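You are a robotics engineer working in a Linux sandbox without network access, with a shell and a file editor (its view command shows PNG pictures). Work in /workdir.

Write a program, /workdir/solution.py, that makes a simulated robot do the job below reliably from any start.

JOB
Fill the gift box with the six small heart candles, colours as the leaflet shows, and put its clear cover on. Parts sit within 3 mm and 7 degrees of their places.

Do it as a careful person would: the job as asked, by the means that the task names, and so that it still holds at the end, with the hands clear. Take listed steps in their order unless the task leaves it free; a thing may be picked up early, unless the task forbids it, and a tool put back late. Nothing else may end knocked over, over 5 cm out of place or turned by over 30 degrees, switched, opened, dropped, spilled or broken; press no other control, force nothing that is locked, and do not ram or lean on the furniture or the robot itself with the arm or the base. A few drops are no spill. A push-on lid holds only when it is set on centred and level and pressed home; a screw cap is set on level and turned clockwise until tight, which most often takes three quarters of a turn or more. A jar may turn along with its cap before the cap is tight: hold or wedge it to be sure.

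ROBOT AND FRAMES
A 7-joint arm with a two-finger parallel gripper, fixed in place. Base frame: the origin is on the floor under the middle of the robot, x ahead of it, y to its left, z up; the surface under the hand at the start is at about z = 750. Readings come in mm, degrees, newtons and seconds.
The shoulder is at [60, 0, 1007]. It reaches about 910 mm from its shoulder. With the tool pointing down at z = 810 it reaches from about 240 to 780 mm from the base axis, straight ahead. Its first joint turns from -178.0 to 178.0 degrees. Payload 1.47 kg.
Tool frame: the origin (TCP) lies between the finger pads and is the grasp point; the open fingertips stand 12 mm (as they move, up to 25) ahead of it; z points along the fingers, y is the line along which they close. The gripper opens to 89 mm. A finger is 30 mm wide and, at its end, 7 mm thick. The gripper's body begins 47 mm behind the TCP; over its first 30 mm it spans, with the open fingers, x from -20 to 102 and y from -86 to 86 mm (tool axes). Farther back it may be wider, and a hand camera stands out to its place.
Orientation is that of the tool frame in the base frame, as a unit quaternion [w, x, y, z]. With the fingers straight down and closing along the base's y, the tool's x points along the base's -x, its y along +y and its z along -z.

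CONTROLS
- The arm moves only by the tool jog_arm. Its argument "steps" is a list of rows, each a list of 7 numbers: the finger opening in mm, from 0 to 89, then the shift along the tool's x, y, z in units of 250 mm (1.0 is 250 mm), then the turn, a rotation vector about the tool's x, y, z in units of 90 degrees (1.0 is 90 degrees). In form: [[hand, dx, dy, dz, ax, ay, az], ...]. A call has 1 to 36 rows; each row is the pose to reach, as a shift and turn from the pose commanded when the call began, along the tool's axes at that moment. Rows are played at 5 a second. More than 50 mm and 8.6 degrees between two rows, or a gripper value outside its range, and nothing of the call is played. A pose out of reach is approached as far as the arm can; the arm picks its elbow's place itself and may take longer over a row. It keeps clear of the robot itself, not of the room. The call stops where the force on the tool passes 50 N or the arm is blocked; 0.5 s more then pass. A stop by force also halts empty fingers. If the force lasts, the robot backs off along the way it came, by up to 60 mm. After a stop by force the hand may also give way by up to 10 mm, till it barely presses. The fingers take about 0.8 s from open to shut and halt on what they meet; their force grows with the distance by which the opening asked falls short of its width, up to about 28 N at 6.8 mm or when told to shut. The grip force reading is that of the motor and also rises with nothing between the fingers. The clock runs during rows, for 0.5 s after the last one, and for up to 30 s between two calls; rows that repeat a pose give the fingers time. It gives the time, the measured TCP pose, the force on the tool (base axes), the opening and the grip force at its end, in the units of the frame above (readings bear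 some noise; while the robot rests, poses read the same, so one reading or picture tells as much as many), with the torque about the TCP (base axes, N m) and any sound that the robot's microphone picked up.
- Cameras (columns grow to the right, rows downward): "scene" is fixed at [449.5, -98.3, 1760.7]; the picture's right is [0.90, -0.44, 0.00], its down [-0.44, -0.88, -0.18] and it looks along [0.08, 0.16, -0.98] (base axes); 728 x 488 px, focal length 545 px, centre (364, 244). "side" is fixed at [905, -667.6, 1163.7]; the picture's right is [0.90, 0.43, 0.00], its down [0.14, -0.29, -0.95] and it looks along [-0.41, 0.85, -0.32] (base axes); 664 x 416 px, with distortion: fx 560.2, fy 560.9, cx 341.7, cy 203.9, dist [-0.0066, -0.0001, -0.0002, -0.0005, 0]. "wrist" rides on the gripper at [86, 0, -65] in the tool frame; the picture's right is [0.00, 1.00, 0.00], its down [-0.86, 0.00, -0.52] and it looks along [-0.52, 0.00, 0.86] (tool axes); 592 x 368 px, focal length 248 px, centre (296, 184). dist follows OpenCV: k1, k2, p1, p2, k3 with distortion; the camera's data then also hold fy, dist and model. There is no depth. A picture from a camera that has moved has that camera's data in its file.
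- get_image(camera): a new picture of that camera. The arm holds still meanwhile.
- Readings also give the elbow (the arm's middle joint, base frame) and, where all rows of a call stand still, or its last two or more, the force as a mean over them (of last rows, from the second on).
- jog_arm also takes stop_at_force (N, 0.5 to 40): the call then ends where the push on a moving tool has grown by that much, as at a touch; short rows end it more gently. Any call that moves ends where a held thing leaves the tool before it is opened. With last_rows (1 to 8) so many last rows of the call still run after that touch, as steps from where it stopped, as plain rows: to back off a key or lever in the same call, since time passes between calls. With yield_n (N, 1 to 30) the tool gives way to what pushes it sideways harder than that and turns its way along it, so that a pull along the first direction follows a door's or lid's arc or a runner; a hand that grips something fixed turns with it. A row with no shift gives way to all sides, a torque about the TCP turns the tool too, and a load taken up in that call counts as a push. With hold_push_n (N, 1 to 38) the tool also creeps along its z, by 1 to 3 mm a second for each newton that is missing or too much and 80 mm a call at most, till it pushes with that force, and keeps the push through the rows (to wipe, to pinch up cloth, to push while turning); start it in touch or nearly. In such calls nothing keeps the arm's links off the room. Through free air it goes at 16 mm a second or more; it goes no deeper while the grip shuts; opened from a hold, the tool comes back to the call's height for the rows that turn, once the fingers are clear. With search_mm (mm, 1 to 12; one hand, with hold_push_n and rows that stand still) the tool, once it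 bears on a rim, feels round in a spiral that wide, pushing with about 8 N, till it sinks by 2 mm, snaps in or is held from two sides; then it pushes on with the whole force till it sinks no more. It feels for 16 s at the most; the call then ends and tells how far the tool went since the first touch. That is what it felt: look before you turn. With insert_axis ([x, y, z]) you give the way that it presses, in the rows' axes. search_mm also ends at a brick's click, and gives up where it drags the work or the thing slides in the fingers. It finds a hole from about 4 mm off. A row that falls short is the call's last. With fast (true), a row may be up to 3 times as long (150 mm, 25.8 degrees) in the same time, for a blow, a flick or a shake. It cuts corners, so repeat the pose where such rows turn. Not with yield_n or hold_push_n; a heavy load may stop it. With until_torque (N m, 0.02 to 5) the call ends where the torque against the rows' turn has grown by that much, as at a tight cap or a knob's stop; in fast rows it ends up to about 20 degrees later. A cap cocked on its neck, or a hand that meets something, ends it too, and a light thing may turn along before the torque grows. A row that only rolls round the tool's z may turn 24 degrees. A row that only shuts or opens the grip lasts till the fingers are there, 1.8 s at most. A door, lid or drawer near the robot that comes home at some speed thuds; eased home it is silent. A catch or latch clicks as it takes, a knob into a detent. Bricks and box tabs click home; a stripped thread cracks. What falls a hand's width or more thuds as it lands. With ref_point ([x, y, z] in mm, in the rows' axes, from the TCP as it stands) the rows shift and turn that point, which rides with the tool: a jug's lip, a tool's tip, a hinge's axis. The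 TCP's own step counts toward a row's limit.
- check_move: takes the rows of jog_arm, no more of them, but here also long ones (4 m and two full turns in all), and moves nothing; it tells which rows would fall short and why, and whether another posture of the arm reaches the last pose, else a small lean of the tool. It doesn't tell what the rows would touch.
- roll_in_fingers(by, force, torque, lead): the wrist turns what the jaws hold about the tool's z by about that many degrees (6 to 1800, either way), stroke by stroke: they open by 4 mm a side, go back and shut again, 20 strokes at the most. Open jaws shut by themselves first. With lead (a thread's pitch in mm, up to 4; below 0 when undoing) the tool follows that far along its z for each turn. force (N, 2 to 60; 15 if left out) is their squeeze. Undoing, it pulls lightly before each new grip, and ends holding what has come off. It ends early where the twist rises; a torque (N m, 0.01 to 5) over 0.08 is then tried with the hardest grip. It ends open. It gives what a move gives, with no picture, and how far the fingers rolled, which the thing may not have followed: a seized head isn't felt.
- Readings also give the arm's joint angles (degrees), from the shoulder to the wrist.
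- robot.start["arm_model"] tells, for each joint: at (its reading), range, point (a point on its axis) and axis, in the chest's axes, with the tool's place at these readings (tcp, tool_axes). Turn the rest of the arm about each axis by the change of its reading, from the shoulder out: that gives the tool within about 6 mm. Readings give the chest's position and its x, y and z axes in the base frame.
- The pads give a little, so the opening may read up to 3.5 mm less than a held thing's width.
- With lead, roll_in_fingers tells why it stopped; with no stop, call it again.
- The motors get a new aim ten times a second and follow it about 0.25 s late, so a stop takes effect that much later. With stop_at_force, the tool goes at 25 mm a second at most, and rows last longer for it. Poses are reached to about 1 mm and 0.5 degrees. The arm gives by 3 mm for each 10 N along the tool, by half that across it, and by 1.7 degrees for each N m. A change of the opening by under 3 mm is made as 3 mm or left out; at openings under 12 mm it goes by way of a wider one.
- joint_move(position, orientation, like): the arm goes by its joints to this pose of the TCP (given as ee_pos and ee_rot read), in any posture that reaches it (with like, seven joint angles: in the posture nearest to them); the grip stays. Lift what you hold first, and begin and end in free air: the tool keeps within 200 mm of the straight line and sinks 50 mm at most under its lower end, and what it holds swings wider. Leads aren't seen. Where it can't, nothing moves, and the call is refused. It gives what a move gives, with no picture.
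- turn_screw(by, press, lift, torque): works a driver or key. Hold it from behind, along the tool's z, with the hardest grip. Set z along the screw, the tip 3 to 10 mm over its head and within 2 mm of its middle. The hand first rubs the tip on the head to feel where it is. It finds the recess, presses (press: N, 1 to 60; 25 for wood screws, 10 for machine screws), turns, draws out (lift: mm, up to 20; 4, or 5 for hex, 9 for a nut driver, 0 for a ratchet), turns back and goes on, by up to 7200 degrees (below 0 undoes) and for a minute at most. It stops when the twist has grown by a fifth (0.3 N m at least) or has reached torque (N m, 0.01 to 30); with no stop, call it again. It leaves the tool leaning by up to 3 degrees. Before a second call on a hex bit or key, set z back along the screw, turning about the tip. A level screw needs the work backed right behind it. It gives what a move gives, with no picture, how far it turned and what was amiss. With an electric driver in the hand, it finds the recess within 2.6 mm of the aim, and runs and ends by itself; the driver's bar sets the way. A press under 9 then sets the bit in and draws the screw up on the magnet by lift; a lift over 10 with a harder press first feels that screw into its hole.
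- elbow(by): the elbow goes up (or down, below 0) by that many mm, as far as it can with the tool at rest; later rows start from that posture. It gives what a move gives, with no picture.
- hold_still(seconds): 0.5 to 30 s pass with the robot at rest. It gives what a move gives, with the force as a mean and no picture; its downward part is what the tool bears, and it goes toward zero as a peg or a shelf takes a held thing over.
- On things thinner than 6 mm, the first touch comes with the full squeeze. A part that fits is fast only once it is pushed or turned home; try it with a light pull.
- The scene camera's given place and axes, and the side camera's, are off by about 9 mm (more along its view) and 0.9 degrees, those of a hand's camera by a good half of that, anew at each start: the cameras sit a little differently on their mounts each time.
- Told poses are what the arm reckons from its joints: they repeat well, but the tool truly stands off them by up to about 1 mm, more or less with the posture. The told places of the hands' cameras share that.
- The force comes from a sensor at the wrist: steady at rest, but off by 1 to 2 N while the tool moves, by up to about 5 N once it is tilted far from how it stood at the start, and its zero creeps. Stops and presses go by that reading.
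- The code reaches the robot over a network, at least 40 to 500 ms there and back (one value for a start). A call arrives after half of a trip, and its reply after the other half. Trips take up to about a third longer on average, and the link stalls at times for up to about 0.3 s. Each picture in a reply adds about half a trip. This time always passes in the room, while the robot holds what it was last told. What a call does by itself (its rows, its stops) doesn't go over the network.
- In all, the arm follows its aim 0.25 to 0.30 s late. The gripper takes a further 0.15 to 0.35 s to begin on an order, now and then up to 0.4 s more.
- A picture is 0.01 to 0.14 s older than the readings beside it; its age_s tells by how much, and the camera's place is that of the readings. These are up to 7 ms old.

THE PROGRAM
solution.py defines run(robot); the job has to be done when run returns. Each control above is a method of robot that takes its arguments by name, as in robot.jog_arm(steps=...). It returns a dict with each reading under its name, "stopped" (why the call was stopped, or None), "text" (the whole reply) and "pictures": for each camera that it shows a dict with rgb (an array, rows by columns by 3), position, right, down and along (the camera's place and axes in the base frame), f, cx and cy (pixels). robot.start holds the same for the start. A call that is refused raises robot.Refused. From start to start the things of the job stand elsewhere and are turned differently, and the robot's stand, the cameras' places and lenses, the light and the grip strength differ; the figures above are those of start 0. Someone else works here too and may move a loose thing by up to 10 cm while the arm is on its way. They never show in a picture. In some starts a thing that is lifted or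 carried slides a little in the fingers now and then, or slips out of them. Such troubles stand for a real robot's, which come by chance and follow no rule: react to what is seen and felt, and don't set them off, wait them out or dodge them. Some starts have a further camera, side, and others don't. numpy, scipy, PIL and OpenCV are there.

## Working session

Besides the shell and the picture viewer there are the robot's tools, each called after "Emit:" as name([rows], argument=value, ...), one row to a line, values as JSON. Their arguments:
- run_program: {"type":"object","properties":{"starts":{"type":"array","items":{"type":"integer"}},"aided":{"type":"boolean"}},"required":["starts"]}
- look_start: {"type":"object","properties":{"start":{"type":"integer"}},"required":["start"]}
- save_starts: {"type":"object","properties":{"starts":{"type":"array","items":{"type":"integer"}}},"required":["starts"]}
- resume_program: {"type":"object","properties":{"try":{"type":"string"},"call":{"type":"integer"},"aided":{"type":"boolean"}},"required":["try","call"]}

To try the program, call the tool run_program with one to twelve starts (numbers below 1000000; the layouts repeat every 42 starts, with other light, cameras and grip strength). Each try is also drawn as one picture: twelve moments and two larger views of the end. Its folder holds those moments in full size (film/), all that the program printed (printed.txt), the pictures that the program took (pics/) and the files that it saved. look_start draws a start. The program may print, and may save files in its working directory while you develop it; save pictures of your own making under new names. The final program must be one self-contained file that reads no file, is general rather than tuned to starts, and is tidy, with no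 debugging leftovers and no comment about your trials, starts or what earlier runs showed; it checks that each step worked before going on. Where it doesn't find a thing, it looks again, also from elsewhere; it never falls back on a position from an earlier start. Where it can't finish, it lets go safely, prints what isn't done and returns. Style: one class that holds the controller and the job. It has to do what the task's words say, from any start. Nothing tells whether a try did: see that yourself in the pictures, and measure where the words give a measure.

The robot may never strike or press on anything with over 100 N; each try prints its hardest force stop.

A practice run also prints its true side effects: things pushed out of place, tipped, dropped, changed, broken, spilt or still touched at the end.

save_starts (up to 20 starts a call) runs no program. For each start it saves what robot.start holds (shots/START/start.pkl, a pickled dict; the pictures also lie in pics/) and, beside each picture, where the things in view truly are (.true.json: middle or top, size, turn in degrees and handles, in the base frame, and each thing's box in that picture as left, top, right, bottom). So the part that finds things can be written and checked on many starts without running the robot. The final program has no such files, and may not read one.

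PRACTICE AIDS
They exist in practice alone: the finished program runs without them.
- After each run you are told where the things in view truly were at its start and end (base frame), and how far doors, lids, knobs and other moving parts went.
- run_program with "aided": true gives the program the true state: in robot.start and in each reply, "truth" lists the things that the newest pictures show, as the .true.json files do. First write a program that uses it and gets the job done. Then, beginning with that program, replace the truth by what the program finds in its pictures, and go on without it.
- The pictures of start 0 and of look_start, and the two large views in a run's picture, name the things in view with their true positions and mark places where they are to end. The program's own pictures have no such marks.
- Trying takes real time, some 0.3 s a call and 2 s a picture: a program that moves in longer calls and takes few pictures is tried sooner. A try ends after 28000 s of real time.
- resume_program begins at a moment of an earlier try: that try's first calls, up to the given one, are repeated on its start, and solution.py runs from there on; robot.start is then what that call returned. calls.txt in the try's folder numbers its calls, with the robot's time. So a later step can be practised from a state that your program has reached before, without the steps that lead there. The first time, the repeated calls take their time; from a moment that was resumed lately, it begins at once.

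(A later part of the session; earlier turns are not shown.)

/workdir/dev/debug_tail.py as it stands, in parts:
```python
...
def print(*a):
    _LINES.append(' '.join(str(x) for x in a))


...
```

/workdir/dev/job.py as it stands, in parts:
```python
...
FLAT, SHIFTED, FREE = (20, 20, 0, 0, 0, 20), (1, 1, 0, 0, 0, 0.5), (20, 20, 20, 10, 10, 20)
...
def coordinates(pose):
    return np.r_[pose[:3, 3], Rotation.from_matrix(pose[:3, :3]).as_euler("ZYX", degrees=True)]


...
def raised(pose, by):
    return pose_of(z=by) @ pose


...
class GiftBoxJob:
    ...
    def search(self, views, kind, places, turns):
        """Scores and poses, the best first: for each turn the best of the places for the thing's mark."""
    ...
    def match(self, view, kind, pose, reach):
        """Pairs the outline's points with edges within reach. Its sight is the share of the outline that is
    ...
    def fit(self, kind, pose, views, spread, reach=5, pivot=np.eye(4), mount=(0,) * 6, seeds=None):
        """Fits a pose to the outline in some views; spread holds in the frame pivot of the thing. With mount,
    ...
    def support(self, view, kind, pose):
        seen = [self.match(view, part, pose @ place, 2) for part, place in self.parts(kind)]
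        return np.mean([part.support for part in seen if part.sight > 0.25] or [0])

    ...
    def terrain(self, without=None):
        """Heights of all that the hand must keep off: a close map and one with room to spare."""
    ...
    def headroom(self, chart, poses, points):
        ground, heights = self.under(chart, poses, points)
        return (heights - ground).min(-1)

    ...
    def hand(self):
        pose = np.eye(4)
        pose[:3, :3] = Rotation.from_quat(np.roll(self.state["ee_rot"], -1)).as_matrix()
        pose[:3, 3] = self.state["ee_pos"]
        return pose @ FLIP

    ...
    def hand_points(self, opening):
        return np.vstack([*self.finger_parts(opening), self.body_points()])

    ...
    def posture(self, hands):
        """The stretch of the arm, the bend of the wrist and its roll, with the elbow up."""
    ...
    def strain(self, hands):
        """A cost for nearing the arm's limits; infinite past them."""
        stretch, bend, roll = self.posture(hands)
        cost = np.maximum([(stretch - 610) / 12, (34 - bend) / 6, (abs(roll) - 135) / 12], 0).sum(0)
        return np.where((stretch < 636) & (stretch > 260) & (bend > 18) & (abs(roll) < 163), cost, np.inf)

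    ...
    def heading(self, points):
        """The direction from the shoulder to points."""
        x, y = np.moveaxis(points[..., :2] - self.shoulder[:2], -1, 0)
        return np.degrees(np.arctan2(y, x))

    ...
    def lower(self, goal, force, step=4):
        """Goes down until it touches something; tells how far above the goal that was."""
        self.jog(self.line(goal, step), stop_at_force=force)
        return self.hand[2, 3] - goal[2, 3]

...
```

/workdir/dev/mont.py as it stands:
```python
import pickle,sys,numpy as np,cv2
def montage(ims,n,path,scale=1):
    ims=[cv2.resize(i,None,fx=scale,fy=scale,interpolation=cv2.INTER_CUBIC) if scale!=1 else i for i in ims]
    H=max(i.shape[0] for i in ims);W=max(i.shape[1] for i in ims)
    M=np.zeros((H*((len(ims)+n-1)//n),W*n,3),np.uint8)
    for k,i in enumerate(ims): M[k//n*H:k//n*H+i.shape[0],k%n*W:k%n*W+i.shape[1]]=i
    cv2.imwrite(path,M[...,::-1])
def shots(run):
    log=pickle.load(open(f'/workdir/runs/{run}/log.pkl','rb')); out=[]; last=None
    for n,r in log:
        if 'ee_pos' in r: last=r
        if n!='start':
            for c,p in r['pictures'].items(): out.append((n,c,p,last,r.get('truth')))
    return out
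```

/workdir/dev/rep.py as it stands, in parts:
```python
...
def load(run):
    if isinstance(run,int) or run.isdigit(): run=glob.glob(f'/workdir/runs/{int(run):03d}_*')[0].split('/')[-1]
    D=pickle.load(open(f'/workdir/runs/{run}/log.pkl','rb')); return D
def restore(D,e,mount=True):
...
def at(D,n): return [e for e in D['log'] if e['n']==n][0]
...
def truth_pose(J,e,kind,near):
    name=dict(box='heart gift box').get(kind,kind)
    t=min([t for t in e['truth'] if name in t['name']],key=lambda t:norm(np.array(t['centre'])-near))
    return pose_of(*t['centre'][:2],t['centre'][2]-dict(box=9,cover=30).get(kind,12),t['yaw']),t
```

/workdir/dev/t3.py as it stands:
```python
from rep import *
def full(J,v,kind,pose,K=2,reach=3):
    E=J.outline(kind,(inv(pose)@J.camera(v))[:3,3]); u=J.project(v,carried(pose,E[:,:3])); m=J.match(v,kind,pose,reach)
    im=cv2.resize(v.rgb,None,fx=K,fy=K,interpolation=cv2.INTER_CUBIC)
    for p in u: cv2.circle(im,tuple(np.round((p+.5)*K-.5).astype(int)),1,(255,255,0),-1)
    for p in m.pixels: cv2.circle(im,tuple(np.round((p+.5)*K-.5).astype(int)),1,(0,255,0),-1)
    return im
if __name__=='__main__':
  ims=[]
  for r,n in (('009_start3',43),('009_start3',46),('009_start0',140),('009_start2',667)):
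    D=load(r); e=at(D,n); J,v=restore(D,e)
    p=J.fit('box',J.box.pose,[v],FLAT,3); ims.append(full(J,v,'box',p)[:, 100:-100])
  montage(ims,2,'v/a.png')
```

```bash
cd /workdir/dev; cat > t19.py <<'EOF'
from rep import *
np.set_printoptions(precision=2)
for r in ('021_start18','021_start19'):
    D=load(r); print(r)
    st=D['start']; J,v=restore(D,D['log'][-1]); print('lens',coordinates(J.lens), st['ee_pos'],st['ee_rot'],st['pictures']['wrist']['position'])
    for e in D['log'][:30]:
        if not e['wrist']: continue
        J,v=restore(D,e); print(e['n'],e['step'].ljust(9),coordinates(J.hand),(v.hand-J.hand)[:3,3],'in hand',coordinates(inv(J.hand)@v.told)[:3],e['picture']['position'],e['picture']['age_s'])
EOF
python t19.py
```

```text
021_start18
lens [ 85.    -0.97  63.1  -90.05  -0.1  148.84] [450.8, -105.9, 1051.1] [0.0, -0.001, 1.0, 0.0] [ 365.8 -105.1 1114.2]
5           [569.6   56.6  968.2   41.63 -29.76  -0.29] [-0.12  2.37 -0.28] in hand [85.99  0.84 62.35] [ 601.5   86.5 1065. ] 0.037
8           [615.2  137.4  931.7  -91.46   0.     0.16] [ 1.34  0.71 -0.3 ] in hand [84.32  0.32 62.7 ] [613.2  53.1 994.4] 0.038
10           [627.1  110.8  902.9   11.02   0.1    0.13] [0.74 1.81 0.08] in hand [85.94  0.49 63.35] [711.5 127.6 966.1] 0.039
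12           [663.9   71.8  931.9  112.17   0.03  -0.16] [-0.75  0.85 -0.03] in hand [85.94 -0.66 63.25] [631.9 151.6 995.1] 0.014
14 approach  [427.9  115.4  833.6  123.3  -10.05   0.21] [-0.67  0.52 -0.06] in hand [85.77 -0.66 62.9 ] [388.3 177.3 910.5] 0.04
18 pick      [427.4  115.9  787.4  122.44 -10.08  -0.48] [-0.4   0.54  0.05] in hand [85.55 -0.82 63.2 ] [388.4 177.8 864.6] 0.041
21 insert    [619.6  187.1  823.    58.    -9.74  -0.41] [-0.69  1.66 -0.2 ] in hand [85.87  0.39 62.89] [658.1 250.3 899.5] 0.042
24 insert    [620.1  185.5  814.6   58.14 -12.7   -1.02] [-0.33  1.63 -0.06] in hand [86.08  0.07 62.92] [656.1 245.7 894.9] 0.031
28 insert    [619.9  185.8  811.8   57.54 -12.05  -0.72] [-0.45  1.96 -0.04] in hand [86.29  0.45 62.89] [657.1 246.6 891.3] 0.046
32 insert    [619.3  188.8  813.5   58.05 -11.94  -0.72] [-0.16  1.63 -0.13] in hand [86.06 -0.01 62.96] [656.3 249.6 892.9] 0.04
36 insert    [618.4  187.3  813.4   57.85 -11.77  -1.26] [-0.08  2.17 -0.52] in hand [86.47  0.36 62.5 ] [655.2 249.1 892.2] 0.027
41 sits      [620.2  188.   842.    57.93 -11.72  -1.11] [-0.24  1.84 -0.13] in hand [86.31  0.08 62.79] [657.2 249.5 921. ] 0.043
43 confirm   [611.8  330.   891.9   31.21   0.22   0.06] [ 0.01  1.99 -0.02] in hand [85.85  0.52 63.33] [685.2 375.  954.9] 0.04
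45 approach  [520.7  378.5  831.5   17.02  -0.1   -0.13] [ 0.21  2.09 -0.03] in hand [85.74  0.83 63.16] [602.3 404.5 894.8] 0.017
49 pick      [519.7  377.3  785.9   18.64  -0.21  -0.15] [ 0.48  2.09 -0.3 ] in hand [86.06  0.85 62.89] [600.7 405.7 849.1] 0.031
53 insert    [ 671.4   141.7   822.9  -124.31   -0.24   -0.52] [ 0.96  0.31 -0.07] in hand [84.28 -0.39 62.94] [624.2  72.2 886.2] 0.019
56 insert    [ 670.5   138.4   810.6  -122.78    1.41   -0.67] [1.05 0.26 0.14] in hand [84.31 -0.3  63.09] [624.4  66.  871.6] 0.025
60 insert    [ 670.7   139.4   812.9  -122.01    1.45   -0.25] [ 0.99  0.06 -0.17] in hand [84.48 -0.39 62.85] [625.   66.5 873.6] 0.038
64 insert    [ 670.7   139.4   812.7  -122.01    1.26   -0.61] [ 1.28  0.02 -0.08] in hand [84.34 -0.05 62.97] [625.8  66.4 873.8] 0.025
68 insert    [ 669.3   137.9   810.9  -122.36    1.56   -0.45] [ 0.97 -0.15 -0.32] in hand [84.73 -0.08 62.63] [623.4  64.7 871.2] 0.014
72 insert    [ 671.8   138.8   812.8  -122.11    1.4    -0.4 ] [ 1.14  0.08 -0.23] in hand [84.31 -0.07 62.88] [626.5  65.9 873.6] 0.02
76 insert    [ 671.6   140.8   812.3  -122.11    1.3    -0.46] [ 1.17 -0.03  0.08] in hand [84.5  -0.08 63.04] [626.3  67.8 873.4] 0.019
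84 put_down  [591.7  -34.9  830.8  -57.65   1.53  -0.32] [ 1.23  1.02 -0.47] in hand [84.84  0.51 62.59] [ 638.7 -107.5  891.1] 0.014
88 confirm   [596.7  -42.   894.3   -4.61  10.11  -0.06] [ 0.24  1.98 -1.19] in hand [85.3   0.76 61.93] [691.3 -48.8 940.3] 0.045
90 confirm   [ 594.5   -43.5   894.   -109.79    9.87   -0.07] [1.25 0.32 0.07] in hand [84.38  0.02 62.89] [ 562.8 -131.9  941.5] 0.023
92 approach  [591.6  -31.9  831.   -58.15   0.21   0.14] [1.39 1.18 0.02] in hand [84.66  0.76 63.21] [ 636.9 -103.7  893.9] 0.035
96 pick      [592.2  -32.5  786.5  -60.67   0.06   0.1 ] [1.49 1.25 0.01] in hand [84.72  0.76 62.98] [ 634.3 -106.1  849.4] 0.031
99 insert    [ 669.    140.3   824.1  -123.69    0.24    0.52] [ 1.04 -0.18 -0.13] in hand [84.72  0.02 62.76] [621.4  69.9 886.5] 0.032
102 insert    [ 671.2   141.6   811.9  -124.31    1.14   -0.44] [ 1.07 -0.28 -0.22] in hand [84.69 -0.07 62.8 ] [623.1  70.4 873. ] 0.015
021_start19
lens [ 86.3   -0.8   64.5  -90.02  -0.01 148.8 ] [454.5, 88.0, 1056.9] [0.0, 0.002, 1.0, -0.002] [ 368.2   89.4 1121.4]
5           [613.5   78.8  965.5   42.92 -30.19  -0.17] [-0.37  1.15 -0.1 ] in hand [86.64  0.51 64.25] [ 644.2  108.3 1064.6] 0.018
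8           [659.   170.2  929.8  -89.35   0.33  -0.16] [ 0.89  0.47 -0.18] in hand [85.64 -0.05 64.59] [660.1  84.2 993.9] 0.042
10           [671.4  140.2  901.9   12.52   0.25  -0.2 ] [ 0.12  1.29 -0.12] in hand [86.63  0.45 64.48] [756.1 159.7 966. ] 0.032
12           [710.6  102.1  930.2  114.5   -0.06  -0.1 ] [-0.36  0.32  0.03] in hand [86.77 -0.6  64.51] [675.1 181.2 994.8] 0.047
14           [848.2    3.7  965.2   34.75 -40.3   -0.11] [-0.02  1.47  0.06] in hand [86.9   0.56 64.11] [ 868.2   18.4 1070.3] 0.02
16 approach  [590.6   23.3  832.3   90.16  -0.     0.32] [-0.43  0.73 -0.04] in hand [87.   -0.48 64.5 ] [591.2 110.3 896.8] 0.028
20 pick      [590.7   24.1  785.8   91.46   0.16   0.  ] [-0.59  0.73  0.1 ] in hand [86.94 -0.12 64.75] [588.6 111.2 850.3] 0.038
24 insert    [ 670.5   218.5   822.7  -118.15    0.1     0.06] [ 0.85  0.28 -0.03] in hand [85.52 -0.16 64.65] [629.9 143.1 887.2] 0.026
27 insert    [ 670.6   218.8   812.5  -117.58    0.63   -0.15] [ 1.24  0.09 -0.08] in hand [85.48  0.06 64.64] [630.9 142.3 876.2] 0.025
32 sits      [ 670.9   218.6   840.2  -118.09    0.57   -0.06] [ 1.12  0.23 -0.17] in hand [85.48 -0.01 64.45] [630.4 142.6 903.8] 0.047
34 confirm   [525.5  229.3  900.   -78.26  10.01   0.13] [ 1.35  0.65 -0.11] in hand [85.76  0.59 64.6 ] [545.4 135.7 948.7] 0.039
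36 confirm   [527.8  236.2  900.3   26.82  10.13   0.06] [-0.16  1.72  0.25] in hand [86.8   0.84 64.98] [613.9 280.6 949. ] 0.023
38 confirm   [655.8  337.9  894.    45.36  -9.93  -0.05] [-0.17  1.28  0.07] in hand [87.09  0.19 64.44] [708.1 391.2 972.5] 0.028
40 approach  [520.5  226.4  831.4   67.32  -0.13  -0.22] [-0.58  1.35  0.13] in hand [87.27  0.29 64.71] [553.6 307.  896.3] 0.026
44 pick      [518.   227.9  786.1   68.81  -0.03  -0.16] [-0.47  1.3   0.04] in hand [87.34  0.1  64.56] [549.3 309.4 850.7] 0.026
48 insert    [ 718.7   165.7   822.5  -117.48    0.18   -0.29] [ 1.18  0.28 -0.09] in hand [85.4   0.01 64.57] [679.5  89.6 886.8] 0.028
51 insert    [ 718.4   165.7   811.2  -115.94    2.78   -0.56] [0.87 0.53 0.11] in hand [85.34 -0.34 64.72] [680.   86.1 871.7] 0.027
55 insert    [ 718.6   165.6   812.2  -115.84    2.31   -0.45] [ 0.89  0.49 -0.02] in hand [85.3  -0.41 64.69] [680.4  86.5 873.4] 0.018
59 insert    [ 719.    166.1   812.2  -115.43    2.66   -0.35] [ 0.92  0.37 -0.29] in hand [85.55 -0.09 64.24] [681.3  86.1 872.4] 0.026
64 sits      [ 717.6   164.9   841.5  -115.83    2.67    0.05] [ 1.29  0.34 -0.26] in hand [85.33  0.   64.35] [679.1  85.5 901.8] 0.041
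66 confirm   [572.7  436.2  900.1  -64.17   9.78  -0.17] [ 1.11  0.79 -0.15] in hand [86.01  0.37 64.45] [614.9 350.3 949. ] 0.023
68 approach  [548.4  114.4  831.7   47.81 -10.     0.21] [-0.32  1.22  0.03] in hand [86.93  0.33 64.48] [598.3 169.6 910.3] 0.016
72 pick      [548.   113.2  788.    48.26 -10.08  -0.24] [-0.21  1.3  -0.31] in hand [86.98  0.45 64.17] [597.  169.2 866.4] 0.047
75 insert    [765.5  116.8  824.7   42.78 -10.06  -0.12] [-0.25  1.29  0.19] in hand [86.92  0.48 64.71] [819.6 167.7 903.6] 0.031
78 insert    [765.9  113.5  813.6   42.3  -10.66  -0.43] [-0.59  1.37  0.16] in hand [86.74  0.7  64.68] [819.3 163.7 893.2] 0.039
83 sits      [765.2  114.   841.4   42.3  -10.66  -0.43] [-0.1   1.32 -0.13] in hand [86.93  0.36 64.44] [819.  164.1 920.8] 0.042
85 approach  [564.3  436.6  831.1   51.34   0.1    0.05] [-0.15  1.14  0.16] in hand [87.03 -0.02 64.76] [618.8 504.6 895.7] 0.046
89 pick      [564.9  436.2  786.    51.8    0.1    0.05] [-0.39  1.29  0.16] in hand [87.    0.28 64.76] [618.6 504.8 850.6] 0.029
93 insert    [ 621.5   171.1   822.3  -117.9     0.16   -0.04] [ 0.86 -0.    0.22] in hand [85.89 -0.19 64.74] [581.1  95.1 886.8] 0.028
```

```bash
cd /workdir/dev; cat > t8.py <<'EOF'
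from rep import *
D=load('021_start13')
e=at(D,150); J,v=restore(D,e)
print(coordinates(J.hand),J.posture(J.hand),J.strain(J.hand),e['state']['joint angles'], J.heading(J.hand[:3,3]))
T=J.terrain(); print(J.headroom(T.roomy,J.hand,J.hand_points(89)),J.headroom(T.close,J.hand,J.hand_points(89)),J.headroom(T.roomy,J.hand,J.hand_points(61)))
for dz in (0,30,60,100,150,200): h=raised(J.hand,dz); print(dz,J.posture(h),J.strain(h),J.headroom(T.roomy,h,J.hand_points(89)))
print(coordinates(inv(J.leaflet.pose)@J.hand))
EOF
python t8.py
```

```text
[644.3 428.5 905.2 142.8  19.6  -0.3] (array(641.4), np.float64(77.39866028700462), np.float64(-96.81590218791293)) inf [34.4, 60.5, 22.1, 39.5, -39.1, 81.1, -91.6] 36.253157554606844
-507.55994919491945 138.34568536853692 100.84404144414441
0 (array(641.4), np.float64(77.39866028700462), np.float64(-96.81590218791293)) inf -507.55994919491945
30 (array(647.6), np.float64(84.35673585742873), np.float64(-99.03772410826126)) inf -477.55994919491945
60 (array(655.3), np.float64(89.85786039920202), np.float64(-100.75438905876358)) inf -447.55994919491945
100 (array(667.7), np.float64(92.97022422804447), np.float64(-101.72409412807393)) inf -407.55994919491945
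150 (array(686.), np.float64(96.68676476917453), np.float64(-102.89132043103528)) inf -357.55994919491945
200 (array(707.4), np.float64(100.1920107088307), np.float64(-104.01063512213516)) inf -307.55994919491945
[-415.8   26.   155.2 -170.8   19.6   -0.3]
```

View /workdir/runs/021_start13/film.png

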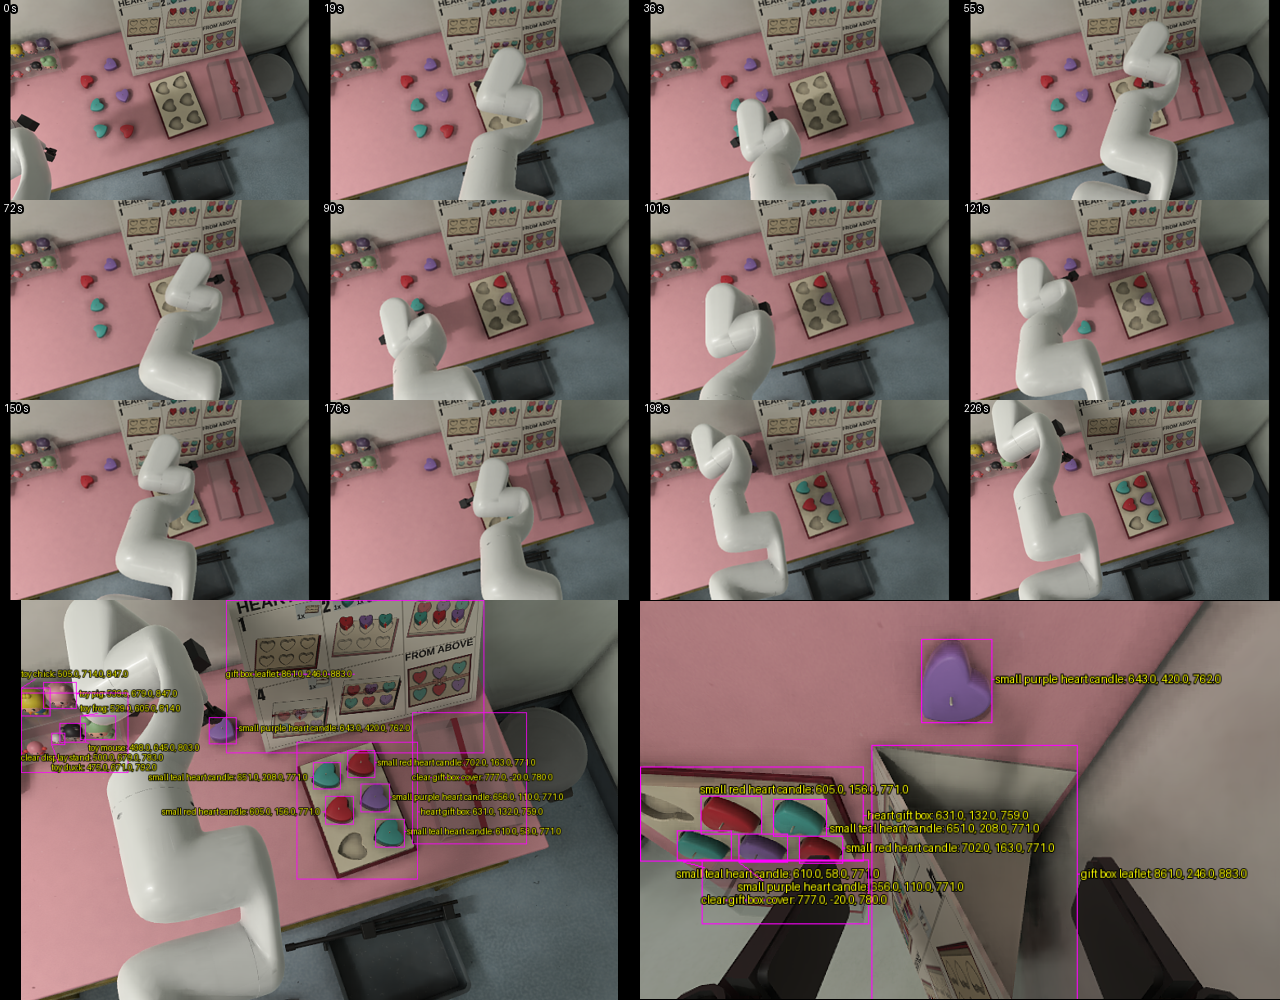

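```bash
cd /workdir/dev; python - <<'EOF'
import glob,re
from collections import Counter
C=Counter()
for d in sorted(glob.glob('/workdir/runs/0*')):
    if int(d.split('/')[-1][:3])<15: continue
    try: L=open(d+'/debug.txt').read().split('\n')
    except: continue
    last=None
    for i,l in enumerate(L):
        m=re.search(r'CHOOSE (\w+).*grip \[([^\]]*)\] stage (\S+)',l)
        if m: last=(m[1],[float(x) for x in m[2].split()],m[3])
        if 'lower(pick)' in l and last[0]!='cover': C[round(abs(abs(last[1][1])-90)),last[2]=='None']+=1
        if 'left the tool' in l or 'left the' in l: print(d.split('/')[-1],last,l[:100].strip())
print(sorted(C.items()))
EOF
grep -v "get_image\|joint_move" ../runs/021_start19/debug.txt | sed -n '/^\[8[0-9]\]/,/Setback/p' | cut -c1-190
```

```text
020_start12 ('cover', [71.7, -90.0, -30.0], '[484.5') [470] jog_arm n=18 t=920.5 pos=[749.8, 103.6, 878.4] w=34.3 F=[-0.9, -0.4, 0.4] q=[21, 38, -9, 85,
020_start14 ('purple', [36.1, 110.0, 0.0], 'None') [79] jog_arm n=3 t=153.2 pos=[568.0, 427.7, 811.5] w=30.4 F=[-0.1, -0.2, -0.2] q=[39, 48, 2, 72, -
020_start14 ('teal', [26.4, 90.0, 0.0], '[') [215] jog_arm n=4 t=407.2 pos=[558.3, 205.1, 845.8] w=31.3 F=[0.0, 0.2, 0.0] q=[2, 23, 23, 110, -1
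020_start14 ('purple', [36.1, 90.0, 0.0], 'None') [313] jog_arm n=3 t=588.4 pos=[555.5, 310.2, 811.0] w=31.3 F=[-0.2, 0.3, 0.1] q=[17, 33, 17, 99, -
021_start13 ('teal', [36.1, 90.0, 0.0], 'None') [57] jog_arm n=20 t=95.6 pos=[472.3, 240.1, 815.8] w=30.4 F=[0.0, -0.3, 0.2] q=[5, 16, 26, 126, -1
021_start13 ('purple', [38.6, 130.0, 20.0], 'None') [133] jog_arm n=3 t=201.8 pos=[644.5, 428.6, 813.5] w=30.4 F=[-0.1, -0.5, 0.1] q=[32, 64, 22, 49,
021_start16 ('red', [36.1, 90.0, 0.0], 'None') [117] jog_arm n=3 t=194.0 pos=[523.5, 507.4, 811.6] w=31.2 F=[0.0, -0.2, 0.1] q=[42, 55, 10, 61, -
021_start21 ('teal', [36.1, 90.0, 0.0], 'None') [84] jog_arm n=9 t=142.3 pos=[570.5, 146.2, 820.1] w=30.4 F=[0.1, -0.2, -0.1] q=[16, 22, 0, 113, 0
021_start21 ('red', [36.1, 90.0, 0.0], 'None') [114] jog_arm n=3 t=186.8 pos=[618.6, 10.1, 811.6] w=31.2 F=[-0.3, 0.0, 0.0] q=[7, 28, -6, 106, 4,
[((0, False), 11), ((0, True), 86), ((10, True), 42), ((15, False), 2), ((20, True), 20), ((30, False), 5), ((30, True), 4), ((40, True), 3), ((45, False), 4), ((60, False), 13), ((75, False), 2), ((90, False), 14)]
[83] CHOOSE teal [571.8 440.7 121.2] grip [ 36.1 -70.    0. ] stage None 0.1s
  hover teal[572.  440.4   0.  121.6   0.    0. ] err[ 1.  -2.6  0. ] yaw0.6 tilt0
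  [87] lower(pick) left -0.0 [ 0.  -0.5]
  held w 46.8 vs plan [-0.4 -0.5  0.2  0.3  0.  -0.1]
  [93] inhand same sup0.78>0.78 teal [ 0.5 -0.9  0.5] yaw0.4 tilt1 | box [-2.8 -2.1  0.5] yaw0.1 tilt0 0.57
  [96] inhand same sup0.78>0.78 teal [ 0.8 -0.7  1.1] yaw0.4 tilt0 | box [-3.3 -2.2  0.5] yaw0.2 tilt0 0.61
  [98] lower(insert) left 13.5 [-0.  -0.2]
  [100] inhand same sup0.85>0.85 teal [ 0.5 -0.8  0.8] yaw-0.1 tilt2 | box [-3.2 -2.4  0.5] yaw0.2 tilt0 0.61
  [102] lower(insert) left 12.7 [0.6 0.1]
  [104] inhand CHANGE[ 0.3 -0.7  0.8  0.5 -0.8 -2.2] sup0.84>0.88 teal [ 0.5 -1.3  1.7] yaw0.9 tilt2 | box [-3.3 -2.6  0.5] yaw0.2 tilt0 0.61
  [106] lower(insert) left 14.2 [0.2 0.4]
  [108] inhand CHANGE[ 0.   0.8 -0.7  2.4  0.2  1.8] sup0.84>0.92 teal [ 1.2 -0.6  0.3] yaw3.7 tilt0 | box [-3.6 -2.9  0.5] yaw0.2 tilt0 0.57
  [111] inhand same sup0.88>0.88 teal [ 1.3 -0.5  0.2] yaw3.2 tilt2 | box [-3.7 -2.6  0.5] yaw0.2 tilt0 0.61
  [113] lower(insert) left 12.9 [ 0. -0.]
  [115] inhand same sup0.89>0.89 teal [ 1.4 -0.9  0.7] yaw3.2 tilt4 | box [-3.8 -3.   0.5] yaw0.2 tilt0 0.63
  [117] lower(insert) left 11.3 [-0.1 -0.7]
  [119] inhand CHANGE[ 0.4 -1.1  0.7  0.2 -1.  -3.4] sup0.84>0.89 teal [ 1.2 -1.   0.7] yaw3.4 tilt5 | box [-3.4 -3.1  0.5] yaw0.4 tilt0 0.62
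  [122] inhand same sup0.87>0.87 teal [ 1.3 -1.4  1.3] yaw3.4 tilt2 | box [-3.9 -3.5  0.5] yaw0.4 tilt0 0.56
  [124] lower(insert) left 14.3 [0.8 0.2]
Setback with the teal candle: it did not go into its place
```

```bash
cd /workdir/dev; cat > t8.py <<'EOF'
from rep import *
from t3 import full
D=load('021_start19'); ims=[]
for n in (83,85,93,96):
    e=at(D,n); J,v=restore(D,e); p=J.fit('box',J.box.pose,[v],FLAT,3); tb,_=truth_pose(J,e,'box',p[:3,3]); q=J.fit('box',tb,[v],FLAT,2)
    print(n,'before',coordinates(J.box.pose),'fit',coordinates(p),'from truth',coordinates(q),'truth',coordinates(tb),J.support(v,'box',p),J.support(v,'box',q),J.match(v,'box',p,1).sight)
    ims.append(full(J,v,'box',p))
montage(ims,2,'v/a.png',0.8)
EOF
python t8.py
```

```text
83 before [687.2 137.3 750.  -47.7   0.    0. ] fit [687.5 137.3 750.  -47.8   0.    0. ] from truth [690.1 139.7 750.  -48.    0.    0. ] truth [688. 140. 750. -48.   0.   0.] 0.7997785478258627 0.6923459454883183 0.6833333333333333
85 before [687.5 137.3 750.  -47.8   0.    0. ] fit [689.9 140.1 750.  -47.9   0.    0. ] from truth [689.8 140.1 750.  -47.9   0.    0. ] truth [688. 140. 750. -48.   0.   0.] 0.0 0.0 0.125
93 before [687.5 137.3 750.  -47.8   0.    0. ] fit [685.2 137.9 750.  -47.9   0.    0. ] from truth [688.3 140.9 750.  -47.8   0.    0. ] truth [688. 140. 750. -48.   0.   0.] 0.5689111483580168 0.7295932819571548 0.6
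96 before [685.2 137.9 750.  -47.9   0.    0. ] fit [684.7 137.8 750.  -47.8   0.    0. ] from truth [688.3 141.  750.  -47.8   0.    0. ] truth [688. 140. 750. -48.   0.   0.] 0.6105795457826118 0.7927566483026989 0.55
```

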